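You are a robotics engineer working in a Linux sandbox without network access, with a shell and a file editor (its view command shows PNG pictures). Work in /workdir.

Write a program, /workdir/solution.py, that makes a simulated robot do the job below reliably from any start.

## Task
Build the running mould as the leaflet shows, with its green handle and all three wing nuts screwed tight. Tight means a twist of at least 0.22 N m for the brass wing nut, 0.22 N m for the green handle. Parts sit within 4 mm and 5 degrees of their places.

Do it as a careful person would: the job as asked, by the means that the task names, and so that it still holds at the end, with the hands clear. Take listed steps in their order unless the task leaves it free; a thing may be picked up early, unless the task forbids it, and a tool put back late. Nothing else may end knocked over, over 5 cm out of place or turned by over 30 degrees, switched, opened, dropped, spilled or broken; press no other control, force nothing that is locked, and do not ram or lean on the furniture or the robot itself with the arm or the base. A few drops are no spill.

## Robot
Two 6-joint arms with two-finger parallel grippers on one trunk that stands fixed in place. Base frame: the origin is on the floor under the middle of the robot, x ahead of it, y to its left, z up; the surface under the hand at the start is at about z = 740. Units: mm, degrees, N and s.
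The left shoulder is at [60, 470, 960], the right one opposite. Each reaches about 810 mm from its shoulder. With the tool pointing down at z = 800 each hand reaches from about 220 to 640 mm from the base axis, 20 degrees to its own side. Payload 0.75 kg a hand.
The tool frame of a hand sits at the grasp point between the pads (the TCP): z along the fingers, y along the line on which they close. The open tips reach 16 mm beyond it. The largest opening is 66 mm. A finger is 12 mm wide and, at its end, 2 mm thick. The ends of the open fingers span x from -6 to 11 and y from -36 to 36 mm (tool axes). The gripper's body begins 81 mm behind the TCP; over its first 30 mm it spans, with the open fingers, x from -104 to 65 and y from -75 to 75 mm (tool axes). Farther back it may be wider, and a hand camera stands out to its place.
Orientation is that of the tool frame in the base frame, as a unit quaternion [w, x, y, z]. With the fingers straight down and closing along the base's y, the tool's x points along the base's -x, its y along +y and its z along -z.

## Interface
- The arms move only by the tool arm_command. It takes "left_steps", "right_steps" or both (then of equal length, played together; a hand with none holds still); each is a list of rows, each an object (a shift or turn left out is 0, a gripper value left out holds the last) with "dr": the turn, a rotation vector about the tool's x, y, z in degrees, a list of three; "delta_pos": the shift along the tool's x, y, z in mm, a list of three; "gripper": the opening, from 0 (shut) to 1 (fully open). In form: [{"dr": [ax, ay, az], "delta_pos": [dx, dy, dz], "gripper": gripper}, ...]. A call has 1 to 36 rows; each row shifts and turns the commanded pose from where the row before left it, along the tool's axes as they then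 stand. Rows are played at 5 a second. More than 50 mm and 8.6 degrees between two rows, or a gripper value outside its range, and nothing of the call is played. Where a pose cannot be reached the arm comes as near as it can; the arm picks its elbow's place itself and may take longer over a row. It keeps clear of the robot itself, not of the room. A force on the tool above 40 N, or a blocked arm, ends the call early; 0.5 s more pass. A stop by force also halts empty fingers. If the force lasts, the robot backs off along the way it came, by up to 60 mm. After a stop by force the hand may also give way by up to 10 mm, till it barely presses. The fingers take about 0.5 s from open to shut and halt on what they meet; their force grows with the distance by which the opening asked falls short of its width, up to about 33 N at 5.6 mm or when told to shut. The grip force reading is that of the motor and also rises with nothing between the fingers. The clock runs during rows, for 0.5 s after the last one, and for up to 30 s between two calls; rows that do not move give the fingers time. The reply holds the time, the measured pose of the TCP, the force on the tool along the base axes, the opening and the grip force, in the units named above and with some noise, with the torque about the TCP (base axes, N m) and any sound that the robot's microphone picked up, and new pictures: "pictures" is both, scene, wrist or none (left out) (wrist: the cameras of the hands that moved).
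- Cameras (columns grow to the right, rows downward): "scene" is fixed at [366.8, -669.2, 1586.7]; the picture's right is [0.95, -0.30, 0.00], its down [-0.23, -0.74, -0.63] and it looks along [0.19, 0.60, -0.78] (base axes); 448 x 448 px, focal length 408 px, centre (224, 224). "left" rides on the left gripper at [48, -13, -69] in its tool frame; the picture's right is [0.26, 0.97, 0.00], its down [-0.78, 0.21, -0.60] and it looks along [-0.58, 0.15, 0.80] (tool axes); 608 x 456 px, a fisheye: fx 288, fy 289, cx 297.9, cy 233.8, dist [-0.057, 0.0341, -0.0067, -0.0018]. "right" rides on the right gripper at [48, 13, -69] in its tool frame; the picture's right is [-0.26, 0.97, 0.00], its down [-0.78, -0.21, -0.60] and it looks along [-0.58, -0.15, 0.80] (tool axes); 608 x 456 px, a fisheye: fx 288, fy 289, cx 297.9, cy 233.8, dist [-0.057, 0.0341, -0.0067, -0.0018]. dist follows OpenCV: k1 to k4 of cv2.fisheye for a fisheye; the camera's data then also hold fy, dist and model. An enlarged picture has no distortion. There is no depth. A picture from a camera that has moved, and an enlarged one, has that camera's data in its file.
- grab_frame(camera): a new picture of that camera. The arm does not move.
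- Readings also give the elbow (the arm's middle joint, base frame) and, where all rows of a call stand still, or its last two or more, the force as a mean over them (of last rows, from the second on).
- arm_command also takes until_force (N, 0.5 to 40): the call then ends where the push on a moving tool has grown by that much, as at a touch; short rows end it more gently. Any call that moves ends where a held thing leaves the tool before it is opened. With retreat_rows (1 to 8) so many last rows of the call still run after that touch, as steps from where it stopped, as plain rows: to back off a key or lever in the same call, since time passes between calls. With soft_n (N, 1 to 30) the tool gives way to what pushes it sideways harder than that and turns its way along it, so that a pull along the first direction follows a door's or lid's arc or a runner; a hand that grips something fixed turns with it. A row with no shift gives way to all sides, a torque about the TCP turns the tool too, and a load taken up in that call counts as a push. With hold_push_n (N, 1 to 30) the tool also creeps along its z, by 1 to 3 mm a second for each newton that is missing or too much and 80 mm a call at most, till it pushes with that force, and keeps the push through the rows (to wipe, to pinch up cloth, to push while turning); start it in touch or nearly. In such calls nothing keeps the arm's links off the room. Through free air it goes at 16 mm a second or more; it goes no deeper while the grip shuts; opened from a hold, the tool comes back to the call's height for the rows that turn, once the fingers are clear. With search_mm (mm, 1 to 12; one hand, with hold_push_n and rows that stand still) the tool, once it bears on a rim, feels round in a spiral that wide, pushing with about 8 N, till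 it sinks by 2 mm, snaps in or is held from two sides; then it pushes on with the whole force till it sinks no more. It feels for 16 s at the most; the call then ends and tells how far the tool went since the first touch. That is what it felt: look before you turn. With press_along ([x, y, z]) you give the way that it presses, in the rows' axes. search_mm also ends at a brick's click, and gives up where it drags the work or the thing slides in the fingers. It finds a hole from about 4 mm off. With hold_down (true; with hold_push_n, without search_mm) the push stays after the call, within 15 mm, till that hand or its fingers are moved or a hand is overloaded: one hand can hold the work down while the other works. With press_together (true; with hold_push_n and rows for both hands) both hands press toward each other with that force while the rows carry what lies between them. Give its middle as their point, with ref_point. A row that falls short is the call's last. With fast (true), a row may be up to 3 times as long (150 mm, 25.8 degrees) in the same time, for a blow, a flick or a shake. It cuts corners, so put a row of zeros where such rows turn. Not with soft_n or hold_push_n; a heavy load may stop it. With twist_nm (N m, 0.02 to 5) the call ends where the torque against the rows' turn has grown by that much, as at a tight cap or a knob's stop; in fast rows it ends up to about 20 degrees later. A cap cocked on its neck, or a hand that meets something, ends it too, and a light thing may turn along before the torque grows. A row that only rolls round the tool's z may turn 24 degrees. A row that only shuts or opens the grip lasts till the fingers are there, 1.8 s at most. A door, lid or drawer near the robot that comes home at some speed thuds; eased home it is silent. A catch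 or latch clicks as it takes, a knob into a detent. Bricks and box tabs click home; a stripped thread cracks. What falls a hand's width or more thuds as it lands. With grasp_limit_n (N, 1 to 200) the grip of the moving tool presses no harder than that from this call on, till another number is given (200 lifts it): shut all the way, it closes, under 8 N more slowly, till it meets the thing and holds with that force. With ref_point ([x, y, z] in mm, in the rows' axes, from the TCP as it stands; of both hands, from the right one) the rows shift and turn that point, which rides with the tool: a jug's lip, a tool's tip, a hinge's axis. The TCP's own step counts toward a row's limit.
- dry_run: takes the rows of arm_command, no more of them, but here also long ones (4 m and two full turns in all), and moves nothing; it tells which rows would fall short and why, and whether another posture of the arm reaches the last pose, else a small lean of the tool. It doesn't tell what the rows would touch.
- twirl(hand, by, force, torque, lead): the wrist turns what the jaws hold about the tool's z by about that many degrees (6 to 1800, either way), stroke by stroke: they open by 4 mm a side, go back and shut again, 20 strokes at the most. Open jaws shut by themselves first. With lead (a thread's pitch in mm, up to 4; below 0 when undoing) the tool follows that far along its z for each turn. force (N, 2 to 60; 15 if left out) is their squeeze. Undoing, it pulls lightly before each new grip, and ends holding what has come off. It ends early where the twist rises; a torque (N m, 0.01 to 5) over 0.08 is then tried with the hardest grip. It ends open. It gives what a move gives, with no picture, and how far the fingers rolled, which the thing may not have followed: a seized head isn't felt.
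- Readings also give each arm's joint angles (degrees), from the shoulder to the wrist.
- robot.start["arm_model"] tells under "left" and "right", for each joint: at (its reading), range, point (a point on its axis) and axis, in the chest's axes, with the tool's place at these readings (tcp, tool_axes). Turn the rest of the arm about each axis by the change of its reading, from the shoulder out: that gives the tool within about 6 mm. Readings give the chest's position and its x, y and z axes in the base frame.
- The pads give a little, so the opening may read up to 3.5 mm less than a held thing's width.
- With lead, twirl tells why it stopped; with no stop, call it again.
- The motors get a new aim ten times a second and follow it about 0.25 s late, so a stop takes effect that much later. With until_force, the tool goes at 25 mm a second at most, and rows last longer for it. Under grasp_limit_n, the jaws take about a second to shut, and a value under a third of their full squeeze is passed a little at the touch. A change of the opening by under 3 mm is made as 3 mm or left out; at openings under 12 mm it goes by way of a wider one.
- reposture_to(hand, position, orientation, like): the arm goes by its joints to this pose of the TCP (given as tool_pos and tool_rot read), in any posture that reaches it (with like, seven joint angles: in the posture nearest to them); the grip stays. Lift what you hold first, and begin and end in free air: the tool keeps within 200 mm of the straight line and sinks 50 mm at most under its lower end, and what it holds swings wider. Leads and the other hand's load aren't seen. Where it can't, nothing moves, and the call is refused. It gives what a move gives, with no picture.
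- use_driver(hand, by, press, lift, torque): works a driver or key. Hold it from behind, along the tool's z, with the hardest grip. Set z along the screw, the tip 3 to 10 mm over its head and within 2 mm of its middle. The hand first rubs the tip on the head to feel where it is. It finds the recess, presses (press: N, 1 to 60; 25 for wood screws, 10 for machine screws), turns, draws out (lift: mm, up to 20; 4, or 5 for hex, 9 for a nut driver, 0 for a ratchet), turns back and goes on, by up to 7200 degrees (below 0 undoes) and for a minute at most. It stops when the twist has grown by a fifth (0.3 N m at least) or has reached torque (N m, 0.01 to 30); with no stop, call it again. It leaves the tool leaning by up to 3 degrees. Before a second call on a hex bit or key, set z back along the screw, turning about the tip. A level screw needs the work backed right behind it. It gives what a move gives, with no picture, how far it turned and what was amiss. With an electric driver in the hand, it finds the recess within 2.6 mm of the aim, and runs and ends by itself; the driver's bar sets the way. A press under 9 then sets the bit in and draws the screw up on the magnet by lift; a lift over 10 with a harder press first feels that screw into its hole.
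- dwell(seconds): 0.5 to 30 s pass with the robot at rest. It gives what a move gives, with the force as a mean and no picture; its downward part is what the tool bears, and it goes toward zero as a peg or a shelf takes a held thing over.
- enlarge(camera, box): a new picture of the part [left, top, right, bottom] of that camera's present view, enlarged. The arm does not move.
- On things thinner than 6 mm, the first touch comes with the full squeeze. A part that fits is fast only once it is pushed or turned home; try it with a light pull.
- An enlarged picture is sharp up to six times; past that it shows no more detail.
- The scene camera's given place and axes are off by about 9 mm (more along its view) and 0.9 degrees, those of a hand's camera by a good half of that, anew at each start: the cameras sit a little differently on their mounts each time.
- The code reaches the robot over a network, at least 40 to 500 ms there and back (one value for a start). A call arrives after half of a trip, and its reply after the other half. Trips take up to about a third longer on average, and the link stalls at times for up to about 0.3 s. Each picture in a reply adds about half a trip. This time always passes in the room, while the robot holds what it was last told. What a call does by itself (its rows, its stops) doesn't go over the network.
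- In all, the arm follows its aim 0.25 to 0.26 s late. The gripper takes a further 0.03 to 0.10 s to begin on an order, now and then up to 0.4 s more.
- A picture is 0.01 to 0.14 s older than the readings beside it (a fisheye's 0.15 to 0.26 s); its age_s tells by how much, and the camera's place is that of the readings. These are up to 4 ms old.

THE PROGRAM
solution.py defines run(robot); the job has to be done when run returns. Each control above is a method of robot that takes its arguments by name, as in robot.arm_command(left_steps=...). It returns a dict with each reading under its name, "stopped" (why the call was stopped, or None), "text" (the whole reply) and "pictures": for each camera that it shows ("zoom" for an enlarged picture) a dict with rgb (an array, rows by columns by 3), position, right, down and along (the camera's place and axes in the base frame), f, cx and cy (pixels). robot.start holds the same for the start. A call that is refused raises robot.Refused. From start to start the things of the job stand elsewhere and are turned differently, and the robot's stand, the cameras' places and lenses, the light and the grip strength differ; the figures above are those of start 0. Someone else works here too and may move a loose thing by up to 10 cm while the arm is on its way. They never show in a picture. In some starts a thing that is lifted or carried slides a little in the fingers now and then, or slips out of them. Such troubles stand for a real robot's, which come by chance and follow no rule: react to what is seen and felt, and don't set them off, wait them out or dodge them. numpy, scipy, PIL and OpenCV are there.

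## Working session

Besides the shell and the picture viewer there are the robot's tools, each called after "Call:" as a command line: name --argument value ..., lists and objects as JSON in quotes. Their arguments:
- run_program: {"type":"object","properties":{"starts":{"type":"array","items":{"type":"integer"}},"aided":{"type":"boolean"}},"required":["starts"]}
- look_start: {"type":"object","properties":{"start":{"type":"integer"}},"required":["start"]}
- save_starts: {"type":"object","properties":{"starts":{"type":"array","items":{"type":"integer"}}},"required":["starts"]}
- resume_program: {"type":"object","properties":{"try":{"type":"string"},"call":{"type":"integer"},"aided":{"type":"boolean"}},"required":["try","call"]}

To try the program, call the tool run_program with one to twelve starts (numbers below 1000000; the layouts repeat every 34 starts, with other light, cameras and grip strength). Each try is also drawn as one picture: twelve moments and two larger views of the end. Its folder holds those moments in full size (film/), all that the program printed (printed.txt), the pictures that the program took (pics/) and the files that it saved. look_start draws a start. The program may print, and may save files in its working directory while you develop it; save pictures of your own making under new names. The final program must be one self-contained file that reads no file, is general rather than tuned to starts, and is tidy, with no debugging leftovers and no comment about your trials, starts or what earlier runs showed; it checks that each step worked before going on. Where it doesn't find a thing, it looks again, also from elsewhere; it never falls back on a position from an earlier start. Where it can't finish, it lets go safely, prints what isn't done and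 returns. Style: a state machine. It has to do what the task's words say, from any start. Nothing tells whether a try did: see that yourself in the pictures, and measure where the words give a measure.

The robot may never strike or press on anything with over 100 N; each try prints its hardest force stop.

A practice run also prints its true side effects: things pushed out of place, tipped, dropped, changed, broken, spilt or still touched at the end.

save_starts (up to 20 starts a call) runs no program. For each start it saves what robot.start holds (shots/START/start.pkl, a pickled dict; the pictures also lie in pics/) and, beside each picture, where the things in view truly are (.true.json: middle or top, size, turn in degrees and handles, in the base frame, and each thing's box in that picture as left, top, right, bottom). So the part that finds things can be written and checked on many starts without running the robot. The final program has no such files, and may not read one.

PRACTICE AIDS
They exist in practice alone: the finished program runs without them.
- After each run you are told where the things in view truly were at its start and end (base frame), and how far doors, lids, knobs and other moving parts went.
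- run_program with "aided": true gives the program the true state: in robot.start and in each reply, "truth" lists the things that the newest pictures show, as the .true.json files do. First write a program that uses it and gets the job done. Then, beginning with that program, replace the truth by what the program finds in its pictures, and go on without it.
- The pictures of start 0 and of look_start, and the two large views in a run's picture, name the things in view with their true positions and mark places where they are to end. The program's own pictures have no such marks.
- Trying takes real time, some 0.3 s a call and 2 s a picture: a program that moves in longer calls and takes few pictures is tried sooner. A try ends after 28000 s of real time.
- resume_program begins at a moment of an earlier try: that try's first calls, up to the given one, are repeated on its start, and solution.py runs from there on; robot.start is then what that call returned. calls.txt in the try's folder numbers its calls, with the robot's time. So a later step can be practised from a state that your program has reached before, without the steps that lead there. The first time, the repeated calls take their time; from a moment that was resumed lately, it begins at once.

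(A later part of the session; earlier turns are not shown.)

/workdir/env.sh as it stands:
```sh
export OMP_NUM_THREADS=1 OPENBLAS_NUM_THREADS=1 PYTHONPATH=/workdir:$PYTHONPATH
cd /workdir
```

```bash
. /workdir/env.sh; cd /workdir; cat runs/040_start3/trace.txt | cut -c1-220
```

```text
[384] == HANDLE
[384] handle rG(347,-84|t1)
[387] inspect handle 0.76 [-0.79 -0.17  2.   -0.39  1.   -0.1 ] 34.10 [0. 0. 0.]
[387] track 0.73 495 [ 0.49 -0.37 -0.07  0.06] stock yaw -0.37
[390] inspect handle 0.77 [-0.09  0.05  0.1  -0.16  0.02  0.11] 34.10 [0. 0. 0.]
[390] track 0.74 509 [-0.08  0.26 -0.13 -0.05] stock yaw -0.37
[393] feed [-0.5 -0.5  4. ] tip -126.9
[396] feed [0.3 1.2 2.5] tip -126.9
[399] feed [-0.5  0.1  1.1] tip -126.7
[402] feed [-0.5 -0.7 -0.9] tip -126.6
[405] feed [-0.8 -0.6 -1.7] tip -126.7
[408] feed [-0.8 -0.6 -1.7] tip -126.8
[412] inspect handle 0.84 [-0.   -0.11  0.04  0.2  -0.19 -0.08] 34.10 [0. 0. 0.]
[412] track 0.77 606 [ 0.21  0.31 -0.14 -1.81] stock yaw 0.69
[412] thread -1.72 -2.92 156.51 34.10
[416] track 0.76 550 [-0.77 -0.15 -0.14 -0.04] stock yaw 0.69
[416] sight handle 0.84 height -2.88 yaw -97.32 [ 0.46 -0.26 -0.05 -2.27]
[421] stroke -154.19 313.49 False -0.14 34.30
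[426] track 0.75 571 [-0.04 -0.31 -0.22  0.02] stock yaw 0.69
[426] sight handle 0.73 height -4.08 yaw -49.02 [ 0.41 -0.32 -0.03  1.78]
[430] stroke -157.49 317.19 False -0.12 34.10
[435] track 0.75 568 [-0.51 -0.36 -0.2   0.08] stock yaw 0.69
[435] sight handle 0.75 height -5.17 yaw -4.49 [ 0.43 -0.3  -0.    1.72]
[440] stroke -157.19 316.60 False -0.09 34.30
[445] track 0.75 564 [-0.24 -0.47 -0.25  0.01] stock yaw 0.69
[445] sight handle 0.75 height -6.40 yaw 40.07 [ 0.46 -0.29 -0.08  1.17]
[448] stroke -155.42 190.32 True 0.19 34.10
[455] track 0.82 366 [ 0.28 -0.58 -0.05  0.08] stock yaw 1.44
[459] track 0.75 539 [-0.2   0.85  0.04  0.06] stock yaw 1.37
[459] sight handle 0.82 height -6.82 yaw -151.90 [ 0.04 -0.08 -0.06 -1.65]
[462] track 0.70 585 [-0.09 -0.09  0.01 -0.02] stock yaw 1.42
[462] sight handle 0.79 height -6.82 yaw -151.58 [-0.26 -0.1   0.03  0.32]
[469] stroke 19.74 -149.23 False 0.12 34.10
[477] track 0.88 230 [ 0.66  0.27 -0.02 -0.1 ] stock yaw 1.45
[490] track 0.69 521 [-1.04 -2.97 -0.2   1.29] stock yaw -1.31
[490] sight handle 0.79 height -6.85 yaw 0.03 [ 0.23 -0.06 -0.34  2.38]
[493] track 0.78 611 [-0.09  0.11 -0.16  0.22] stock yaw -1.31
[493] sight handle 0.77 height -6.57 yaw -1.57 [ 0.42 -0.05  0.23 -1.6 ]
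[498] stroke -161.77 149.48 True 0.24 34.30
[505] track 0.76 467 [-0.25  0.05 -0.03 -2.14] stock yaw 1.08
[509] track 0.76 530 [ 0.17  0.02  0.11 -0.05] stock yaw 1.11
[509] sight handle 0.82 height -6.74 yaw -152.22 [-0.01 -0.13  0.08 -1.17]
[512] track 0.69 583 [-0.01 -0.09 -0.1   0.02] stock yaw 1.13
[512] sight handle 0.81 height -6.98 yaw -153.03 [-0.16 -0.05 -0.02 -0.81]
[519] stroke 21.70 -149.80 False 0.14 34.30
[527] track 0.76 492 [-0.14 -0.4  -0.08  0.7 ] stock yaw 0.34
[539] track 0.72 501 [ 0.07 -0.57 -0.09  0.62] stock yaw 0.34
[539] sight handle 0.82 height -6.91 yaw -5.85 [ 0.33  0.03 -0.48 -2.62]
[542] track 0.66 580 [0.19 0.07 0.01 0.04] stock yaw 0.34
[542] sight handle 0.77 height -6.62 yaw -4.88 [ 0.48 -0.    0.19  0.98]
[547] stroke -157.88 143.00 True 0.20 34.30
[554] track 0.74 463 [-0.52  0.27 -0.04  0.01] stock yaw -0.89
[558] track 0.74 508 [ 0.26 -0.11 -0.01  0.14] stock yaw -0.89
[558] sight handle 0.83 height -6.92 yaw -150.69 [-0.03 -0.02  0.22 -2.81]
[561] track 0.68 572 [ 0.15 -0.1  -0.01 -0.01] stock yaw -0.89
[561] sight handle 0.76 height -6.75 yaw -150.03 [-0.24  0.    0.17  0.66]
[566] stroke 17.58 -149.45 False 0.14 34.30
[574] track 0.71 240 [-0.25 -0.73  0.   -0.1 ] stock yaw -0.89
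[586] track 0.74 509 [-0.23 -0.14 -0.01  0.1 ] stock yaw -0.89
[586] sight handle 0.83 height -6.67 yaw -0.39 [ 0.26  0.04 -0.44  0.2 ]
[589] track 0.77 616 [ 0.15  0.44 -0.09  0.02] stock yaw -0.89
[589] sight handle 0.74 height -6.59 yaw 0.11 [0.36 0.02 0.17 0.5 ]
[592] stroke -162.28 158.49 True 0.23 34.30
[599] track 0.74 464 [-0.61  0.54 -0.05 -0.92] stock yaw 0.87
[603] track 0.75 486 [ 0.44 -0.06 -0.08  0.07] stock yaw 0.87
[603] sight handle 0.82 height -7.03 yaw -161.53 [-0.   -0.09  0.08 -3.15]
[606] track 0.69 551 [ 0.   -0.11  0.03 -0.  ] stock yaw 0.87
[606] sight handle 0.75 height -6.64 yaw -160.54 [-0.24 -0.14  0.29  0.99]
[610] stroke 13.61 -149.60 False 0.08 34.30
[618] track 0.72 493 [-0.75 -1.51  0.15  1.53] stock yaw -0.43
[629] track 0.77 505 [ 0.13  0.02 -0.05  0.67] stock yaw -0.43
[629] sight handle 0.79 height -6.63 yaw -10.40 [ 0.23 -0.08 -0.45  0.54]
[632] track 0.72 587 [-0.05 -0.2  -0.05  0.07] stock yaw -0.43
[632] sight handle 0.72 height -6.55 yaw -9.21 [0.37 0.01 0.08 1.19]
[636] stroke -154.94 140.73 True 0.15 34.30
[647] pressing [ 1.17 -0.56 -3.6 ] 57.08
[649] track 0.74 512 [-0.58 -1.47 -0.1  -1.55] stock yaw 0.90
[649] sight handle 0.82 height -7.25 yaw -146.32 [ 0.08 -0.08 -0.16  3.62]
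[652] track 0.77 633 [ 0.06  0.26 -0.09  0.15] stock yaw 0.90
[652] sight handle 0.79 height -6.85 yaw -147.05 [ 0.25 -0.06  0.39 -0.73]
[654] twist 7.21 -0.15 34.30
[655] twist 14.92 -0.24 34.30
[656] twist 23.00 -0.23 34.30
[657] twist 31.05 -0.24 34.30
[658] twist 39.39 -0.17 34.30
[659] twist 47.60 -0.12 34.30
[660] twist 54.78 -0.31 34.30
[661] twist 62.95 -0.18 34.30
[662] twist 71.06 -0.28 34.30
[665] Lost screw_on:2494>tighten:2334>sight:2216>watch:2057>track:2047 : the slipper is not where it was
[665] == RECOVER
[748] doubt slipper 0.02 0.58 [  6.81   4.8    0.01  -0.01   0.06 -56.91]
[748] doubt nut 0.55 0.58 [ -0.16   0.3   -0.28   5.05  -2.29 179.5 ]
[748] == HANDLE
[752] track 0.83 627 [-0.11 -0.71  0.03  0.06] stock yaw 1.07
[752] sight handle 0.81 height -6.94 yaw -147.71 [ 0.08  0.04 -0.22 -0.65]
[755] track 0.76 698 [0.09 0.16 0.23 0.01] stock yaw 0.99
[755] sight handle 0.77 height -6.44 yaw -148.06 [ 0.26  0.09  0.31 -0.36]
[758] stroke -153.50 2.25 True 0.13 34.10
[765] track 0.74 535 [-0.55 -0.26  0.03 -0.12] stock yaw 1.13
[769] track 0.78 575 [ 0.35  0.45 -0.09 -0.11] stock yaw 1.36
[769] sight handle 0.82 height -6.85 yaw -151.90 [-0.21 -0.08 -0.1  -1.58]
[772] track 0.73 657 [-0.26 -0.05 -0.11  0.1 ] stock yaw 1.40
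[772] sight handle 0.79 height -6.73 yaw -152.10 [-0.27 -0.17  0.15 -0.2 ]
[775] stroke 16.00 -149.53 False 0.14 34.30
[783] track 0.77 491 [ 0.41 -0.04  0.06  0.17] stock yaw 1.01
[795] track 0.64 585 [ 0.04 -0.58 -0.02  0.38] stock yaw 0.80
[795] sight handle 0.83 height -6.77 yaw -3.07 [ 0.08  0.07 -0.65 -0.5 ]
[798] track 0.60 640 [0.19 0.21 0.24 0.04] stock yaw 1.17
[798] sight handle 0.76 height -6.20 yaw -4.08 [ 0.28  0.13  0.31 -1.01]
[802] stroke -162.61 146.63 True 0.28 34.30
[809] track 0.78 495 [-0.54 -0.88  0.04 -1.22] stock yaw 0.74
[813] track 0.79 566 [-0.12  0.13 -0.05 -0.16] stock yaw 0.87
[813] sight handle 0.84 height -6.88 yaw -151.27 [-0.17 -0.15  0.12 -0.56]
[816] track 0.75 653 [0.06 0.05 0.08 0.12] stock yaw 0.93
[816] sight handle 0.78 height -6.48 yaw -151.64 [-0.28 -0.21  0.27 -0.36]
[820] stroke 16.22 -149.72 False 0.11 34.30
[828] track 0.78 498 [ 0.16 -0.01 -0.09  1.56] stock yaw -0.86
[838] track 0.83 597 [-0.07 -1.1  -0.04  0.87] stock yaw -0.92
[838] sight handle 0.83 height -6.66 yaw -3.34 [ 0.14 -0.06 -0.57 -1.43]
[841] track 0.75 639 [ 0.57  0.27  0.15 -0.04] stock yaw -1.03
[841] sight handle 0.77 height -6.32 yaw -2.51 [ 0.4  -0.06  0.15  0.83]
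[845] stroke -165.28 140.31 True 0.17 34.30
[852] track 0.78 503 [-1.21 -0.61 -0.05 -0.98] stock yaw 0.51
[859] pressing [-1.14  2.74 -8.97] 51.62
[859] Setback screw_on:2494>tighten:2325>hold_down:2305>press:1836 : the fingertips have missed what they were to press on
[859] == RECOVER
[933] == HANDLE
[938] track 0.83 608 [ 0.04 -0.56  0.01  0.1 ] stock yaw 0.47
[938] sight handle 0.84 height -7.07 yaw -142.67 [ 0.02 -0.03 -0.12  0.15]
[941] track 0.74 676 [ 0.    0.    0.19 -0.03] stock yaw 0.37
[941] sight handle 0.75 height -6.57 yaw -142.43 [ 0.27 -0.06  0.33  0.24]
[946] stroke -159.28 10.00 True 0.16 34.30
[953] track 0.77 515 [-0.52  0.06 -0.07  1.21] stock yaw 0.46
[963] pressing [-6.26  2.13 -9.6 ] 51.62
[963] Setback screw_on:2494>tighten:2325>hold_down:2305>press:1836 : the fingertips have missed what they were to press on
[963] == GIVE_UP
```

View /workdir/runs/040_start3/film.png

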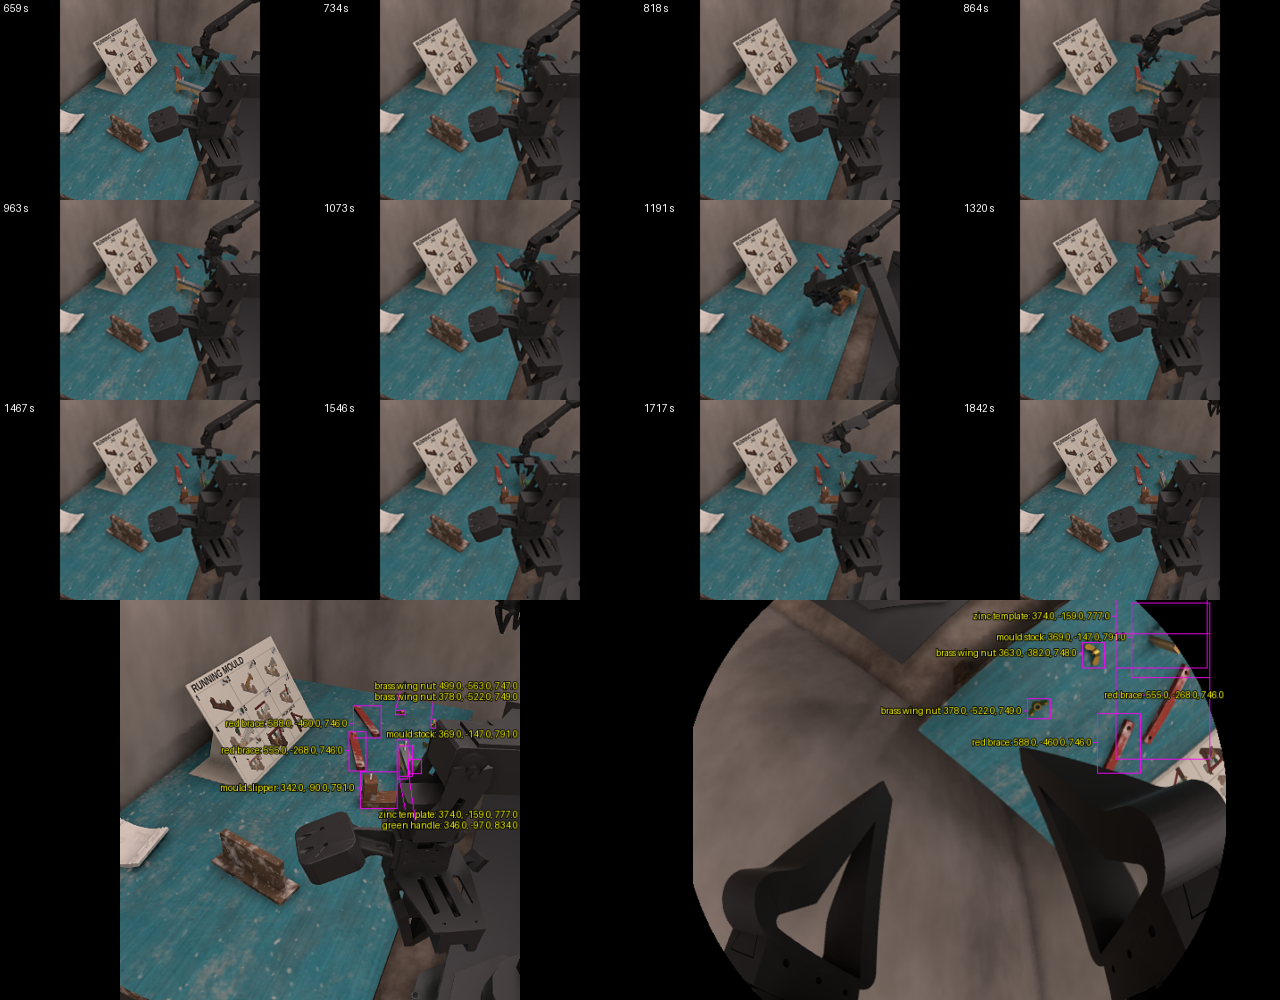

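```bash
. /workdir/env.sh; cd /workdir; cat t_h1.py; cat src/p5_motion.py; cat dv.py | head -60
```

```text
from lib import *
L=dv.load('039_start3',False)
for d in L:
    if 415<=d['_n']<=462 or 538<=d['_n']<=572:
        t={x['name']:x for x in d.get('truth') or []}
        g=lambda k:(t[k]['centre'],t[k]['yaw']) if k in t else None
        kw={k:v for k,v in d['_kw'].items() if 'steps' not in k}
        print(d['_n'],d['_name'][:4],kw,d.get('right_width'),d.get('right_joint angles',[0])[-1],d.get('right_wrist_torque'),g('green handle'),g('mould slipper'),g('mould stock'),(d.get('stopped') or '')[:130])
print([d for d in L if d['_n']==575][0]['text'][-700:])
# ---------------------------------------------------------------- moving about

PARK = np.array([-30, -35, 120, 0, 90, 0.0])
SURVEY = np.array([[-13, -14, 129, -21, 51, -59], [-6, -12, 127, -20, 54, -106], [-5, 18, 94, -23, 56, -52],
                   [41, 24, 92, -63, 80, -106], [42, 43, 61, -53, 98, -128], [56, 45, 51, -42, 54, -128],
                   [33, 28, 76, -24, 52, -148], [36, 17, 106, 65, 56, 9], [55, 10, 99, -9, 79, 41],
                   [15, 17, 82, 6, 64, 149], [-12, 10, 108, 55, 35, 133]], float)
FAR = 40.0
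TRUNK = Body('trunk', Shape().block((0, 187), (-900, 900), (700, 847)).done(2000), np.eye(4))


class Setback(Exception):
    """A move that did not work; the state machine looks again and tries once more."""


class Stopped(Setback):
    """The robot has ended a move early."""


class Lost(Setback):
    """A part is not where it was taken to be."""

    def __init__(self, body, why):
        super().__init__(f'the {body.name} {why}')
        self.body = body


def separation(a, b):
    """How far two bodies are apart, up to FAR; below 0 where they meet."""
    least = FAR
    if norm(a.centre - b.centre) < a.shape.radius + b.shape.radius + FAR:
        for one, other in ((a, b), (b, a)):
            points = apply(inv(other.T) @ one.T, one.shape.skin)
            points = points[(np.abs(points - other.shape.centre) < other.shape.half + FAR).all(1)]
            if len(points):
                least = min(least, float(other.shape.distance(points).min()))
    return least


def limb_gap(limbs, body):
    if norm(limbs - body.centre).min() > body.shape.radius + LIMB + FAR:
        return FAR
    return float(body.shape.distance(apply(inv(body.T), limbs)).min() - LIMB)


def arm_gap(arm, q, moving, other, their_q):
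    """How near an arm and the bodies that move with it come to the other arm."""
    limbs, theirs, their_hand = arm.limbs(q), other.limbs(their_q), other.hand(other.tool(their_q))
    return min(norm(limbs[:, None] - theirs).min() - 2 * LIMB, limb_gap(limbs, their_hand),
               *(min(limb_gap(theirs, body), separation(body, their_hand)) for body in moving))


def room(arm, q, moving, bodies):
    """How near an arm and the bodies that move with it come to the robot's trunk and to these bodies on the bench."""
    limbs = arm.limbs(q)
    least = min(limbs[:, 2].min() - LIMB - BENCH, *(separation(part, TRUNK) for part in moving))
    for body in bodies:
        least = min(least, *(separation(part, body) for part in moving), limb_gap(limbs, body))
    return float(least)


def lowest(body):
    return float(apply(body.T, body.shape.corners)[:, 2].min() - BENCH)


class Rig:
    """Both arms and the things on the bench: moves that keep clear of them, and pictures."""

    def __init__(self, robot):
        self.robot = robot
        self.arms = [Arm(name, robot.start) for name in ('left', 'right')]
        self.bodies, self.reserved, self.bench = [], [], None
        self.failures = collections.Counter()
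        self.random = np.random.default_rng(0)

    def other(self, arm):
        return self.arms[arm is self.arms[0]]

    def others(self, *bodies):
        return [body for body in self.bodies if body not in bodies]

    def named(self, name):
        return [body for body in self.bodies if body.name == name]

    def call(self, control, **arguments):
        try:
            reply = getattr(self.robot, control)(**arguments)
        except self.robot.Refused as refusal:
            raise Setback(f'{control} was refused: {refusal}') from refusal
        if 'left_tool_pos' in reply:
            for arm in self.arms:
                arm.read(reply)
                if arm.load:
                    arm.load.T = arm.tool() @ arm.hold
        return reply

    def dropped(self, arm):
        """The setback of a load that has gone; till it is found, it is taken to lie right below."""
        body, arm.load = arm.load, None
        body.T = shifted(body.T, -lowest(body) * Z)
        return Lost(body, 'has slipped out of the fingers')

    def play(self, arm, aims, **options):
        """Sends the arm's aim through these joint angles, one row each."""
        aims = [aim for a, b in zip([arm.aim] + aims, aims) for aim in arm.bridge(a, b)]
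        for first in range(0, len(aims), 36):
            adrift, arm.adrift = arm.adrift, True
            try:
                reply = self.call('arm_command', **{arm.name + '_steps': [arm.row(aim) for aim in aims[first:first + 36]]}, **options)
                if arm.load and 'left the tool' in (reply['stopped'] or ''):
                    raise self.dropped(arm)
                if reply['stopped'] or 'out of reach' in reply['text']:
                    raise Stopped(f'the {arm.name} arm was stopped: {reply["stopped"] or "out of reach"}')
            except Setback:
                arm.told(arm.aim_for(arm.q))
                raise
            arm.adrift = adrift
        return reply

    def follow(self, arm, path, pace=1.0, relax=True):
        """Leads the readings through these postures, at this share of the full speed.

        Relaxed, the arm ends with no strain on its joints' friction, so that it stays where it is.
        """
        aims, start = [], arm.q
        for goal in path:
            count = int(np.ceil(arm.effort(start, goal) / pace))
            way = np.clip((goal - start) / 0.06, -1, 1)
            shares = np.linspace(0, 1, max(count, 1) + 1)[1:]
            if goal is path[-1] and count > 1:
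                shares = np.r_[shares[:-1], 1 - 0.45 / count, 1 - 0.12 / count, 1]
            aims += [arm.aim_for(q, way) for q in start + shares[:, None] * (goal - start)]
            start = goal
        return self.play(arm, aims + aims[-1:] + [aims[-1], arm.aim_for(start)] * relax)

    def resume(self, arm):
        """Tells the arm its aim anew, as after a stop; it has to stand in free air."""
        arm.told(arm.aim_for(arm.q))
        self.call('reposture_to', hand=arm.name, position=arm.sent[:3, 3].tolist(), like=np.insert(arm.aim, 2, 0).tolist(),
                  orientation=Rotation.from_matrix(arm.sent[:3, :3]).as_quat()[[3, 0, 1, 2]].tolist())
        arm.adrift = False

    def posture(self, arm, T):
        q = arm.postures(T)
        if np.isnan(q).any():
            raise Setback(f'the {arm.name} arm cannot reach {T[:3, 3].round()}')
        return q

    def line(self, arm, T, speed=60.0):
        """Moves the tool straight to a pose at so many mm a second."""
        start = arm.tool()
        count = int(max(np.array(gap(start, T)) / [15, 6])) + 1
        path = [self.posture(arm, blend(start, T, share)) for share in np.linspace(0, 1, count + 1)[1:]]
        if np.abs(np.diff([arm.q] + path, axis=0)).max() > 60:
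            raise Setback(f'the {arm.name} wrist would have to flip')
        return self.follow(arm, path, speed / 225)

    def settle(self, arm, T, within=0.8, tries=5, tips=circle(15, 3, 10)):
        """Corrects the aim till these points of the tool stand where they are at T; tells the miss."""
        goal = self.posture(arm, T)
        for attempt in range(tries + 1):
            miss = norm((apply(arm.tool(), tips) - apply(T, tips)) * [1, 1, 0.6]).max()
            if miss < within or attempt == tries:
                return miss
            self.follow(arm, [arm.spared(goal)], 0.2)

    def view(self, arm):
        picture = self.call('grab_frame', camera=arm.name)['pictures'][arm.name]
        view = View(picture, arm.camera(), [arm.hand(whole=False), self.other(arm).hand()])
        view.arm, view.q, view.width = arm, arm.q, arm.width
        return view

    def clearance(self, arm, q):
        """How near the arm and its load come to the bench, the things on it and the other arm."""
        T, other = arm.tool(q), self.other(arm)
        moving = [arm.hand(T)] + ([arm.load.at(T @ arm.hold)] if arm.load else [])
        return min(room(arm, q, moving, self.others(arm.load)), *map(lowest, moving), arm_gap(arm, q, moving, other, other.q))

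    def passable(self, arm, path, ends, margin):
        """Whether a path keeps the margin, or near its ends no less than they have."""
        counts = [int(3 * arm.effort(a, b)) + 2 for a, b in zip(path, path[1:])]
        steps = np.vstack([np.linspace(a, b, n)[1:] for a, b, n in zip(path, path[1:], counts)])
        if min((ry(q[1]) @ (UPPER_ARM + ry(q[2]) @ Z * FOREARM))[0] for q in steps) < OUTREACH - 20:
            return False
        for index in self.random.permutation(len(steps) - 1):
            needed = min(margin, ends[0] + 2 * index - 1, ends[1] + 2 * (len(steps) - index - 2) - 1)
            if self.clearance(arm, steps[index]) < needed:
                return False
        return True

    def route(self, arm, goal):
        """Postures that lead to the goal over and round everything."""
        ends = self.clearance(arm, arm.q), self.clearance(arm, goal)
        for margin in (30, 15):
            for attempt in range(40):
                rise = (0, 50, 100, 170)[attempt % 4]
                via = [arm.raised(arm.q, rise), arm.raised(goal, rise)] if rise else []
                if attempt >= 4:
                    middle = (arm.q + goal) / 2 + self.random.normal(size=6) * [10, 0, 0, 20, 20, 30]
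                    middle[1:3] += self.random.uniform(0, 0.8, 2) * (PARK - middle)[1:3]
                    via.insert(len(via) // 2, np.clip(middle, LIMITS[:, 0] + 10, LIMITS[:, 1] - 10))
                if self.passable(arm, [arm.q] + via + [goal], ends, margin):
                    return via + [goal]
        raise Setback(f'no free way for the {arm.name} arm')

    def go(self, arm, goal):
        if arm.adrift and self.clearance(arm, arm.q) > 10:
            self.resume(arm)
        if np.abs(goal - arm.q).max() > 1.5:
            self.follow(arm, self.route(arm, goal), 0.7 if arm.load else 1.0)

    def grip(self, arm, opening, **options):
        arm.opening = float(np.clip(opening, 0, OPEN))
        self.play(arm, [arm.aim] * 3, **options)

    def survey(self, vary=0.0):
        """Pictures of the whole bench from high above it, in postures varied by so many degrees."""
        views = []
        for arm in self.arms:
            self.go(arm, PARK)
        for arm in [arm for arm in self.arms if not arm.load]:
            for q in SURVEY:
                self.follow(arm, [q + vary * self.random.uniform(-1, 1, 6) * [0.5, 0, 0, 1, 1, 2]])
                self.play(arm, [arm.aim] * 2)
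                views.append(self.view(arm))
            self.follow(arm, [PARK])
        return views


import sys,pickle,glob,cv2,numpy as np
sys.path.insert(0,'/workdir/src')
np.set_printoptions(precision=2,suppress=True,linewidth=170)
def load(run,decode=True):
    out=[]
    with open(f'/workdir/runs/{run}/log.pkl','rb') as f:
        while True:
            try: n,name,kw,d=pickle.load(f)
            except EOFError: break
            if decode:
                for p in d.get('pictures',{}).values(): p['rgb']=cv2.imdecode(p['rgb'],1)
            d['_name']=name; d['_kw']=kw; d['_n']=n; out.append(d)
    return out
def save(path,ims,cols=3,scale=1.0,labels=None):
    ims=[cv2.resize(i,None,fx=scale,fy=scale,interpolation=cv2.INTER_AREA if scale<1 else cv2.INTER_CUBIC) for i in ims]
    ims=[i if i.ndim==3 else np.dstack([i]*3) for i in ims]
    h=max(i.shape[0] for i in ims); w=max(i.shape[1] for i in ims); rows=-(-len(ims)//cols)
    M=np.zeros((h*rows,w*min(cols,len(ims)),3),np.uint8)
    for k,i in enumerate(ims):
        y,x=k//cols*h,k%cols*w; M[y:y+i.shape[0],x:x+i.shape[1]]=i
        if labels: cv2.putText(M,str(labels[k]),(x+3,y+14),0,0.45,(255,255,0),1)
    cv2.imwrite(path,M[...,::-1])
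def bright(im,g=0.7): return (255*(im/255.)**g).astype(np.uint8)
from kin0 import *
def pin(p,P):
    c=(P-p['position'])@np.array([p['right'],p['down'],p['along']]).T
    return np.stack([p['f']*c[...,0]/c[...,2]+p['cx'],p['f']*c[...,1]/c[...,2]+p['cy']],-1)
def rect(p,T,o,a,b,ra,rb,s=5,proj=None,step=10):
    A,B=np.meshgrid(np.arange(ra[0],ra[1],1/s),np.arange(rb[1],rb[0],-1/s))
    P=np.array(o)+A[...,None]*np.array(a)+B[...,None]*np.array(b); P=P@T[:3,:3].T+T[:3,3]
    u=(proj or pin)(p,P).astype(np.float32)-0.5
    im=bright(cv2.remap(p['rgb'],u[...,0],u[...,1],cv2.INTER_CUBIC)); ov=im.copy()
    for x in range(int(np.ceil(ra[0]/step))*step,int(ra[1]),step):
        X=int((x-ra[0])*s); cv2.line(ov,(X,0),(X,9999),(255,255,255),1); cv2.putText(im,str(x),(X-8,10),0,0.35,(255,255,0))
    for y in range(int(np.ceil(rb[0]/step))*step,int(rb[1]),step):
        Y=int((rb[1]-y)*s); cv2.line(ov,(0,Y),(9999,Y),(255,255,255),1); cv2.putText(im,str(y),(0,Y+4),0,0.35,(255,255,0))
    return cv2.addWeighted(im,0.8,ov,0.2,0)
def pnp(p,obj,img):
    K=np.array([[p['f'],0,p['cx']],[0,p['f'],p['cy']],[0,0,1]])
    ok,r,t=cv2.solvePnP(np.array(obj,float),np.array(img,float),K,None,flags=cv2.SOLVEPNP_SQPNP)
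    return campose(p)@pose(cv2.Rodrigues(r)[0],t.ravel())
def back(p,u,z):
    d=np.array([p['right'],p['down'],p['along']]).T@[(u[0]-p['cx'])/p['f'],(u[1]-p['cy'])/p['f'],1]
    return p['position']+d*(z-p['position'][2])/d[2]
```

```bash
. /workdir/env.sh; cd /workdir; cat src/p4_arms.py; cat src/p2_shapes.py
```

```text
# ---------------------------------------------------------------- arms

LIMITS = np.array([[-170, 170], [-100, 69.5], [4, 172], [-172, 172], [5, 124], [-172, 172]], float)
FRICTION, LOAD_FRICTION = np.array([0.26, 0.13, 0.13, 0.08, 0.07, 0.29]), 0.48
SOFTNESS = np.array([0, 0.107, 0.099, 0.4, 0.29, 0])
MASSES = dict(slipper=0.22, stock=0.12, template=0.1, brace=0.04, nut=0.015, handle=0.02)
ERROR_SIZES = np.array([2.5] * 6 + [1.5, 1.5, 3, 0.5, 0.5] + [5] * 3 + [0.5] * 3)
UPPER_ARM, FOREARM, HAND = np.array([59.55, 0, 300]), 300.0, 199.7
OPEN, TIP, PAD_X, OUTREACH = 66.0, 16.0, 3.0, 70.0


def picture_pose(picture):
    axes = np.array([picture['right'], picture['down'], picture['along']]).T
    return pose(Rotation.from_matrix(axes).as_matrix(), picture['position'])


class Arm:
    """An arm's readings, what it was told, and the errors that lie between its readings and the room."""

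    def __init__(self, name, start):
        self.name, self.side = name, 1 if name == 'right' else -1
        self.shoulder = np.array([60.0, -470 * self.side, 960])
        self.errors = np.zeros(len(ERROR_SIZES))
        self.picture = start['pictures'][name]
        self.mount = inv(self.reported(start)) @ picture_pose(self.picture)
        self.read(start)
        self.opening, self.adrift, self.push = OPEN, True, 0.0
        self.load = self.hold = self.grasp = self.sureness = self.illusion = None
        self.told(self.aim_for(self.q))

    def reported(self, reply):
        w, x, y, z = reply[self.name + '_tool_rot']
        return pose(Rotation.from_quat([x, y, z, w]).as_matrix(), reply[self.name + '_tool_pos'])

    def read(self, reply):
        self.q = self.fused(np.delete(np.array(reply[self.name + '_joint angles'], float), 2), self.reported(reply))
        self.width, self.twist = reply[self.name + '_width'], -reply[self.name + '_wrist_torque'][2]

    def fused(self, q, T):
        """Joint angles that agree best with these angles and this reported pose."""
        axes, points, reached = self.chain(q)
        J = np.vstack([np.radians(np.cross(axes, reached[:3, 3] - points)).T, axes.T])
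        miss = np.r_[T[:3, 3] - reached[:3, 3], rvec(T[:3, :3] @ reached[:3, :3].T)]
        weight = np.repeat([0.1, 0.035], 3) ** -2.0
        return q + np.linalg.solve(J.T @ (J * weight[:, None]) + np.eye(6) / 0.03 ** 2, J.T @ (weight * miss))

    def chain(self, q):
        """The joints' axes, a point on each, and the tool's pose, as the robot reckons them."""
        waist = rz(self.side * q[0])
        elbow = self.shoulder + waist @ ry(q[1]) @ UPPER_ARM
        forearm = waist @ ry(q[1] + q[2])
        wrist = elbow + forearm[:, 2] * FOREARM
        rolled = forearm @ rz(self.side * q[3])
        R = rolled @ ry(q[4]) @ rz(self.side * q[5])
        axes = [self.side * Z, waist[:, 1], waist[:, 1], self.side * forearm[:, 2], rolled[:, 1], self.side * R[:, 2]]
        return np.array(axes), np.array([self.shoulder] * 2 + [elbow] + [wrist] * 3), pose(R, wrist + R[:, 2] * HAND)

    def aim_for(self, q, way=0):
        """The aim that brings the soft joints to a posture against weight and friction, each moving this way."""
        axes, points, T = self.chain(q)
        weights = [(0.81, points[2], 2), (1.09, points[3], 3), (0.95, apply(T, [-27, 0, -80]), 6),
                   (-self.push / 9.81, apply(T, TIP * Z), 6)]
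        if self.load:
            weights.append((MASSES[self.load.name], apply(T @ self.hold, self.load.shape.centre), 6))
        sag = SOFTNESS * sum(mass * (np.cross(place - points, 9.81e-3 * Z) * axes).sum(1) * (np.arange(6) < joints)
                             for mass, place, joints in weights)
        return q + sag + way * (FRICTION + LOAD_FRICTION * np.abs(sag))

    def told(self, aim):
        self.aim, self.sent = aim, self.chain(aim)[2]

    def row(self, aim):
        """The row that takes the arm's aim there; what the robot rounds off is made up in the next."""
        step = inv(self.sent) @ self.chain(aim)[2]
        moving = np.r_[[(aim != self.aim)[:5].any()] * 5, (aim != self.aim).any()]
        shift, turn = np.split(np.r_[step[:3, 3].round(1), rvec(step).round(2)] * moving, 2)
        self.aim, self.sent = aim, self.sent @ pose(rmat(turn), shift)
        return dict(delta_pos=shift.tolist(), dr=turn.tolist(), gripper=self.opening / OPEN)

    def base(self):
        tilt = rmat([*self.errors[9:11], 0])
        return pose(tilt, self.shoulder + self.errors[6:9] - tilt @ self.shoulder)

    def tool(self, q=None):
        """Where the tool truly is at these readings."""
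        return self.base() @ self.chain((self.q if q is None else q) + self.errors[:6])[2]

    def eye(self):
        """The camera's true pose in the tool frame."""
        return pose(rmat(self.errors[14:]), self.errors[11:14]) @ self.mount

    def camera(self, q=None):
        return self.tool(q) @ self.eye()

    def postures(self, poses):
        """The readings at which the tool truly has these poses; nan where it cannot get."""
        poses = inv(self.base()) @ poses
        wrist = poses[..., :3, 3] - HAND * poses[..., :3, 2] - self.shoulder
        waist, out, upper = np.arctan2(wrist[..., 1], wrist[..., 0]), norm(wrist[..., :2]), norm(UPPER_ARM)
        cosine = (norm(wrist) ** 2 - upper ** 2 - FOREARM ** 2) / (2 * upper * FOREARM)
        bend = np.arccos(np.where((np.abs(cosine) <= 1) & (out > OUTREACH), cosine, np.nan))
        lean = np.arctan2(out, wrist[..., 2]) - np.arctan2(FOREARM * np.sin(bend), upper + FOREARM * np.cos(bend))
        cw, sw, cp, sp = np.cos(waist), np.sin(waist), np.cos(lean + bend), np.sin(lean + bend)
        forearm = np.stack([cw * cp, sw * cp, -sp, -sw, cw, 0 * cw, cw * sp, sw * sp, cp], -1).reshape(cw.shape + (3, 3))
        M, kink = forearm @ poses[..., :3, :3], np.arctan2(UPPER_ARM[0], UPPER_ARM[2])
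        q = np.stack([self.side * waist, lean - kink, bend + kink, self.side * np.arctan2(M[..., 1, 2], M[..., 0, 2]),
                      np.arccos(np.clip(M[..., 2, 2], -1, 1)), self.side * np.arctan2(M[..., 2, 1], -M[..., 2, 0])], -1)
        q = (np.degrees(q) - self.errors[:6] + 180) % 360 - 180
        return np.where(((q > LIMITS[:, 0]) & (q < LIMITS[:, 1])).all(-1)[..., None], q, np.nan)

    def spared(self, goal):
        """A posture with the tool at the goal's place that spares the shoulder a small move, in which it would jerk."""
        stuck = self.q[1] - goal[1]
        if abs(stuck) > 0.5:
            return goal
        axes, points, T = self.chain(goal)
        J = np.vstack([np.radians(np.cross(axes, T[:3, 3] - points)).T, 1.2 * axes.T])
        return goal + np.insert(np.linalg.lstsq(np.delete(J, 1, 1), -stuck * J[:, 1], rcond=None)[0], 1, stuck)

    def effort(self, a, b):
        """How many rows at full speed lie between two postures."""
        poses = [self.chain(q)[2] for q in np.linspace(a, b, 4)]
        return 3 * max(max(np.array(gap(A, B)) / [43, 7.4]) for A, B in zip(poses, poses[1:]))

    def bridge(self, a, b):
        """The aims that lead from aim a to aim b in steps that a row can take."""
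        if (a[:5] == b[:5]).all():
            short = abs(a[5] - b[5]) < 23
        else:
            short = (np.array(gap(self.chain(a)[2], self.chain(b)[2])) < [49, 8.4]).all() and np.abs(a - b).max() < 25
        return [b] if short else self.bridge(a, (a + b) / 2) + self.bridge((a + b) / 2, b)

    def raised(self, q, rise):
        """A posture like q with the hand about so much higher."""
        points, T = self.chain(q)[1:]
        lean = np.degrees(np.clip(BENCH + 300 - T[2, 3], 0, rise) / max(norm((points[3] - self.shoulder)[:2]), 250))
        return np.clip(q + [0, -lean, 0, 0, lean * np.cos(np.radians(q[3])), 0], LIMITS[:, 0], LIMITS[:, 1])

    def hand(self, T=None, width=None, whole=True):
        shape = hand_shape(round(self.width if width is None else width), whole)
        return Body(self.name, shape, self.tool() if T is None else T)

    def limbs(self, q=None):
        """Points along the arm, each the middle of a ball of radius LIMB."""
        points, T = self.chain((self.q if q is None else q) + self.errors[:6])[1:]
        return apply(self.base(), np.vstack([np.linspace(points[1], points[2], 7), np.linspace(points[2], points[3], 9)[1:],
                                             points[3] + 40 * T[:3, 2]]))


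LIMB = 42.0


# ---------------------------------------------------------------- calibration on the bench's texture

MAP_STEP, MAP_CORNER, MAP_SIZE = 1.25, np.array([150.0, -800.0]), (600, 1280)


def disc(size):
    return cv2.getStructuringElement(cv2.MORPH_ELLIPSE, (size, size))


def bench_pixels(view):
    """The picture's log brightness, and where it shows the bare bench."""
    red, green, blue = np.moveaxis(np.log(cv2.GaussianBlur(view.rgb.astype(np.float32), (0, 0), 0.8) + 4), 2, 0)
    teal, cool = (green + blue) / 2 - red, blue - green
    core = (teal > 0.3) & (green > 3.55) & (cool > -0.2)
    if core.sum() < 500:
        return red, np.zeros_like(core)
    usual_teal, usual_cool = np.median(teal[core]), np.median(cool[core])
    core = (teal > 0.4 * usual_teal) & (green > 3.55) & (cool > usual_cool - 0.25)
    bench = cv2.morphologyEx(cv2.morphologyEx(core.astype(np.uint8), cv2.MORPH_OPEN, disc(3)), cv2.MORPH_CLOSE, disc(11))
    other = ((teal < -0.1) | (cool < usual_cool - 0.35) | (green < 3.4)).astype(np.uint8)
    return red, cv2.erode(bench & ~cv2.morphologyEx(other, cv2.MORPH_OPEN, disc(2)), disc(7)) > 0


def bench_map(view):
    """The bench's fine texture as this view shows it from above, and where it shows it."""
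    cells = (np.moveaxis(np.mgrid[:MAP_SIZE[0]:4, :MAP_SIZE[1]:4], 0, 2) + 1.5) * MAP_STEP + MAP_CORNER
    points = np.insert(cells, 2, BENCH, 2)
    blur = norm(points - view.centre) ** 2 / (view.centre[2] - BENCH) / view.focal[0]
    coarse = np.dstack([view.project(points), blur]).astype(np.float32)
    fine = cv2.resize(coarse, MAP_SIZE[::-1], interpolation=cv2.INTER_LINEAR)
    brightness, bench = bench_pixels(view)
    shown = cv2.remap(bench.astype(np.float32), fine[..., :2].copy(), None, cv2.INTER_NEAREST) * (fine[..., 2] < 3.2)
    texture = sample(np.ascontiguousarray(brightness), fine[..., :2]) * shown
    near, wide = (cv2.GaussianBlur(texture, (0, 0), s) / (cv2.GaussianBlur(shown, (0, 0), s) + 1e-4) for s in (1, 7))
    return (near - wide) * shown, shown


def matching_spots(first, second, reach, half=14, stride=22):
    """Pairs of places on two maps of the bench that show the same spot."""
    size, rim = 2 * half + 1, half + reach
    usable = (cv2.blur(first[1], (size, size)) > 0.93) & (cv2.blur(second[1], (size, size)) > (0.93 if reach < 10 else 0.5))
    pairs = []
    for i, j in np.argwhere(usable[rim:-rim:stride, rim:-rim:stride]) * stride + rim:
        likeness = cv2.matchTemplate(second[0][i - rim:i + rim + 1, j - rim:j + rim + 1],
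                                     first[0][i - half:i + half + 1, j - half:j + half + 1], cv2.TM_CCOEFF_NORMED)
        a, b = np.unravel_index(likeness.argmax(), likeness.shape)
        if not 0.6 < likeness[a, b] < 0.9999 or min(a, b) == 0 or max(a, b) == 2 * reach:
            continue
        c = likeness[a - 1:a + 2, b - 1:b + 2]
        twist = (c[2, 2] + c[0, 0] - c[2, 0] - c[0, 2]) / 4
        bend = -np.array([[c[2, 1] + c[0, 1] - 2 * c[1, 1], twist], [twist, c[1, 2] + c[1, 0] - 2 * c[1, 1]]])
        if np.linalg.eigvalsh(bend)[0] > 0.015:
            shift = np.linalg.solve(bend, [c[2, 1] - c[0, 1], c[1, 2] - c[1, 0]]) / 2 + [a - reach, b - reach]
            pairs.append([[i, j], shift + [i, j]])
    if len(pairs) < 8:
        return None
    pairs = np.array(pairs) * MAP_STEP + MAP_CORNER
    agree = cv2.findHomography(pairs[:, 0], pairs[:, 1], cv2.RANSAC, 1.0 if reach < 10 else 2.0)[1].ravel() > 0
    return np.insert(pairs[agree], 2, BENCH, 2) if agree.sum() >= 8 else None


def ground_slopes(view, pixels):
    """Where pixels lie on the bench, and how these places move with the view's six degrees of freedom."""
    points = view.ground(pixels)
    ray = points - view.centre
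    moves = np.concatenate([np.broadcast_to(np.eye(3), (len(ray), 3, 3)), np.radians(np.cross(np.eye(3), ray[:, None]))], 1)
    return points[:, :2], (moves[..., :2] - moves[..., 2:] * (ray[:, :2] / ray[:, 2:])[:, None]).transpose(0, 2, 1)


def difference(A, B):
    return np.r_[A[:3, 3] - B[:3, 3], rvec(A[:3, :3] @ B[:3, :3].T)]


def adjust(arms, views, matches, width):
    """One step of the bundle adjustment of the views' poses and the arms' errors; returns the misses."""
    count, first = len(ERROR_SIZES), 6 * len(views)
    H, g, misses = np.zeros((first + 2 * count,) * 2), np.zeros(first + 2 * count), []

    def add(slots, J, miss, weight):
        H[np.ix_(slots, slots)] += J.T @ (J * weight[:, None])
        g[slots] += J.T @ (weight * miss)

    for i, j, *pixels in matches:
        (here, A), (there, B) = ground_slopes(views[i], pixels[0]), ground_slopes(views[j], pixels[1])
        misses.append(norm(here - there))
        add(np.r_[6 * i:6 * i + 6, 6 * j:6 * j + 6], np.concatenate([A, -B], 2).reshape(-1, 12), (here - there).ravel(),
            np.repeat(2 / (1 + (misses[-1] / width) ** 2), 2))
    for k, arm in enumerate(arms):
        slots, errors = first + count * k + np.arange(count), arm.errors
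        add(slots, np.eye(count), errors, ERROR_SIZES ** -2.0)
        for i, view in enumerate(views):
            if view.arm is arm:
                expected, slopes = arm.camera(view.q), []
                for step in 0.01 * np.eye(count):
                    arm.errors = errors + step
                    slopes.append(difference(expected, arm.camera(view.q)) / 0.01)
                arm.errors, miss = errors, difference(view.T, expected) / VIEW_SLACK
                add(np.r_[6 * i:6 * i + 6, slots], np.hstack([np.eye(6), np.transpose(slopes)]) / VIEW_SLACK[:, None], miss,
                    np.full(6, 1 / (1 + miss @ miss / 100)))
    step = -np.linalg.solve(H, g)
    for i, view in enumerate(views):
        nudge(view, step[6 * i:6 * i + 6])
    for k, arm in enumerate(arms):
        arm.errors = arm.errors + step[first + count * k:][:count]
    return np.concatenate(misses)


VIEW_SLACK = np.repeat([0.3, 0.08], 3)


def calibrate(arms, views):
    """Finds the arms' errors from the bench's texture; tells whether the views then agree."""
    for reach in (52, 36, 12, 4):
        maps = [bench_map(view) for view in views]
        shown = np.array([m[1][::16, ::16].ravel() for m in maps])
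        overlap = shown @ shown.T * (1 - np.eye(len(views)))
        across = overlap * [[a.arm is not b.arm for a in views] for b in views]
        pairs = {tuple(sorted((i, j))) for table, most in ((overlap, 5), (across, 2))
                 for i, row in enumerate(table) for j in np.argsort(-row)[:most] if row[j] > 20}
        spots = {(i, j): matching_spots(maps[i], maps[j], reach) for i, j in pairs}
        matches = [(i, j, views[i].project(s[:, 0]), views[j].project(s[:, 1])) for (i, j), s in spots.items() if s is not None]
        if not matches:
            return False
        for width in (reach, reach / 2, reach / 4, 2, 1):
            misses = adjust(arms, views, matches, width)
    for view in views:
        view.blinds = [view.arm.hand(view.T @ inv(view.arm.eye()), view.width, False)]
    linked = {k for match in matches for k in match[:2]}
    return np.median(misses) < 0.5 and len(linked) > 0.7 * len(views)


# ---------------------------------------------------------------- shapes

class Shape:
    """Convex solids, for hiding and for collisions, and the edges that a camera sees of them."""

    def __init__(self):
        self.hulls, self.edges, self.lathes = [], [], []

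    def solid(self, corners):
        self.hulls.append(np.asarray(corners, float))
        return self

    def line(self, points, closed=False):
        points = np.asarray(points, float)
        self.edges += list(zip(points, np.roll(points, -1, 0)))[:None if closed else -1]
        return self

    def prism(self, axis, span, outline, pieces=None, sharp=None):
        """An outline drawn out along an axis; a hollow outline needs its convex pieces."""
        ends = [np.insert(np.array(outline, float), axis, at, 1) for at in span]
        self.line(ends[0], True).line(ends[1], True)
        self.edges += [(ends[0][i], ends[1][i]) for i in sharp or range(len(outline))]
        for piece in pieces or [outline]:
            self.solid(np.vstack([np.insert(np.array(piece, float), axis, at, 1) for at in span]))
        return self

    def box(self, x, y, z):
        return self.prism(2, z, rectangle(x, y))

    def block(self, x, y, z):
        return self.solid(list(itertools.product(x, y, z)))

    def ring(self, x, y, z, radius):
        return self.line(circle(radius, 20, z) + [x, y, 0], True)

    def lathe(self, x, y, profile, count=24):
        """A convex turned body about a vertical axis, from its (radius, height) profile."""
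        self.lathes.append(np.vstack([circle(radius, count, z) for radius, z in profile]) + [x, y, 0])
        return self.solid(np.vstack([circle(radius, count // 2, z) for radius, z in profile]) + [x, y, 0])

    def stud(self, x, y, foot, top):
        return self.lathe(x, y, [(STUD, foot), (STUD, top)], 16)

    def done(self, spacing=6.0):
        planes, skin = [], []
        for corners in self.hulls:
            hull = ConvexHull(corners)
            planes.append(np.unique(hull.equations.round(5), axis=0))
            skin.append(corners[hull.vertices])
            for i, j in {tuple(sorted(e)) for t in hull.simplices for e in itertools.combinations(t, 2)}:
                count = int(norm(corners[i] - corners[j]) / spacing) + 2
                skin.append(np.linspace(corners[i], corners[j], count)[1:-1])
        self.planes = np.vstack(planes).astype(np.float32)
        self.first = np.cumsum([0] + [len(p) for p in planes[:-1]])
        skin = np.vstack(skin)
        self.skin = skin[np.unique((skin / (0.6 * spacing)).round(), axis=0, return_index=True)[1]]
        self.corners = np.vstack(self.hulls)
        self.centre = (self.corners.min(0) + self.corners.max(0)) / 2
        self.half = self.corners.max(0) - self.centre
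        self.radius = norm(self.corners - self.centre).max()
        self.edges = np.array(self.edges).reshape(-1, 2, 3)
        return self

    def distance(self, points):
        """How far points lie outside at the least; below 0 inside."""
        heights = self.planes[:, :3] @ points.T.astype(np.float32) + self.planes[:, 3:]
        return np.maximum.reduceat(heights, self.first).min(0)

    def hides(self, eye, points, grow=-0.2):
        """Which points the shape, grown by so much, hides from the eye."""
        outside = (self.planes[:, :3] @ eye + self.planes[:, 3] - grow).astype(np.float32)[:, None]
        rate = self.planes[:, :3] @ (points - eye).T.astype(np.float32)
        rate[np.abs(rate) < 1e-6] = 1e-6
        at = -outside / rate
        enter = np.maximum.reduceat(np.where(rate < 0, at, 0), self.first)
        leave = np.minimum.reduceat(np.where(rate > 0, at, 1), self.first)
        return (np.maximum(enter, 0) < np.minimum(leave, 1)).any(0)

    def contours(self, eye):
        """The edges, with the outlines that the turned bodies show to this eye."""
        found = [self.edges]
        for points in self.lathes:
            towards = unit(points.mean(0) - eye)
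            local = (points - eye) @ frame(towards, np.eye(3)[np.abs(towards).argmin()], eye)[:3, :3]
            rim = points[cv2.convexHull((local[:, :2] / local[:, 2:]).astype(np.float32), returnPoints=False)[:, 0]]
            found.append(np.stack([rim, np.roll(rim, -1, 0)], 1))
        return np.vstack(found)


def rectangle(a, b):
    return [(a[0], b[0]), (a[1], b[0]), (a[1], b[1]), (a[0], b[1])]


def circle(radius, count, z=0.0):
    turn = np.arange(count) * 2 * np.pi / count
    return np.stack([radius * np.cos(turn), radius * np.sin(turn), np.full(count, z)], 1)


STUD = 3.7
CENTRE_STUD, STOCK_STUD = np.array([0.0, 8.0]), np.array([0.0, 140.0])
LOW_STUD, HIGH_STUD = np.array([-110.0, 0.0]), np.array([110.0, 0.0])
ARCH = [(0, 17), (1, 20.5), (4, 21.6), (7, 20.4), (9, 21.5), (11, 25.1), (15, 26.4), (18, 25.9), (27, 30.1),
        (37, 33.1), (47, 34.6), (60, 35.1)]


def arch(first, last, drop):
    half = [(along * (last - first) / 120, height - drop) for along, height in ARCH]
    return [(first + a, b) for a, b in half] + [(last - a, b) for a, b in half[-2::-1]]


def arch_pieces(curve, near, far, foot, top):
    return [rectangle((near, curve[0][0]), (foot, top)), rectangle((curve[-1][0], far), (foot, top)),
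            rectangle((near, far), (curve[11][1], top)),
            [curve[2], curve[5], curve[9], (curve[9][0], top), (near, top)],
            [curve[-3], curve[-6], curve[-10], (curve[-10][0], top), (far, top)]]


def slipper_shape():
    shape = Shape().box((-130, 130), (-25, 25), (0, 17.6)).stud(*CENTRE_STUD, 17.6, 78.9)
    for side, top in ((-1, 71.8), (1, 83.8)):
        shape.box((110 * side - 15.8, 110 * side + 15.8), (-19.8, 19.8), (17.6, top)).stud(110 * side, 0, top, top + 19)
        shape.prism(1, (-22, 22), [(9.7 * side, 17.6), (34 * side, 17.6), (22.2 * side, 39.5), (9.7 * side, 39.5)])
    return shape.done()


def stock_shape():
    curve = arch(23, 143, 0)
    outline = [(143, 0), (167, 0), (167, 70), (-54, 70), (-54, 0), (-34, 0), (-34, 18), (18, 18), (18, 0), (23, 0)]
    pieces = arch_pieces(curve, 18, 167, 0, 70) + [rectangle((-54, -34), (0, 70)), rectangle((-54, 23), (18, 70))]
    return Shape().prism(0, (-9, 9), outline + curve, pieces, range(10)).ring(0, 0, 70, 4.4).stud(0, 132, 70, 102.7).done()


def template_shape():
    curve = arch(23.2, 141, 3.1)
    outline = [(141, 2), (157, 2), (157, 70), (20, 70), (20, 2), (23.2, 2)]
    shape = Shape().prism(0, (9.5, 11.5), outline + curve, arch_pieces(curve, 20, 157, 2, 72), range(6))
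    shape.box((-11.5, 11.5), (-20, 157), (70, 72)).box((-11.5, -9.5), (20, 157), (56, 70))
    for y, z in itertools.product((0, 132), (70, 72)):
        shape.ring(0, y, z, 5)
    return shape.done()


def brace_shape():
    return Shape().box((-103, 103), (-12, 12), (0, 11.6)).ring(-89, 0, 11.6, 5.1).ring(89, 0, 11.6, 5.1).done()


def nut_shape():
    shape = Shape().lathe(0, 0, [(8, 0), (6.6, 9.1)])
    shape.ring(0, 0, 0, 8).ring(0, 0, 0, 4.4).ring(0, 0, 9.1, 6.6).ring(0, 0, 9.1, 4.4)
    wing = [(7.6, 1.2), (12.1, 2), (19.1, 9), (20.6, 15.1), (18.1, 19.2), (13, 18.7), (6.3, 9.3)]
    for side in (-1, 1):
        shape.prism(1, (-1.7, 1.7), [(side * x, z) for x, z in wing])
    return shape.done(4)


def handle_shape():
    knob = [(10.9, 16), (16.6, 23.4), (18, 26.7), (18, 38.6), (17, 41.4), (14, 44)]
    return Shape().lathe(0, 0, [(11.7, 0), (11.7, 8), (10.9, 16)]).lathe(0, 0, knob).ring(0, 0, 8, 11.7).done()


def rest_shape():
    return Shape().box((-30, 30), (-97.5, 97.5), (0, 9.5)).box((-8, 8), (-77.3, 77.3), (9.5, 82)).done()


def leaflet_shape():
    face = [(-210, -96.5, 0), (210, -96.5, 0), (210, 29, 267), (-210, 29, 267)]
    return Shape().line(face, True).solid(face + [(-210, 96.5, 0), (210, 96.5, 0)]).done(12)


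@functools.cache
def hand_shape(width, whole=True):
    """A gripper opened so many mm, or only its fingers, in the tool frame."""
    shape = Shape()
    levels = [(16, (-2.3, 8.3), (0, 2)), (-35, (-21, 20), (4.3, 22)), (-55, (-29, 30), (6, 26.5)), (-74, (-21, 21), (6, 26.5))]
    for side in (-1, 1):
        shape.solid([(x, side * (width / 2 + y), z) for z, xs, ys in levels for x in xs for y in ys])
    if whole:
        shape.block((-37, 33), (-78, 78), (-104, -74)).block((40, 68), (-32, 32), (-100, -66))
        shape.block((-117, 45), (-28, 28), (-150, -96))
    return shape.done(5)


SHAPES = dict(slipper=slipper_shape(), stock=stock_shape(), template=template_shape(), brace=brace_shape(),
              nut=nut_shape(), handle=handle_shape(), rest=rest_shape(), leaflet=leaflet_shape())
```

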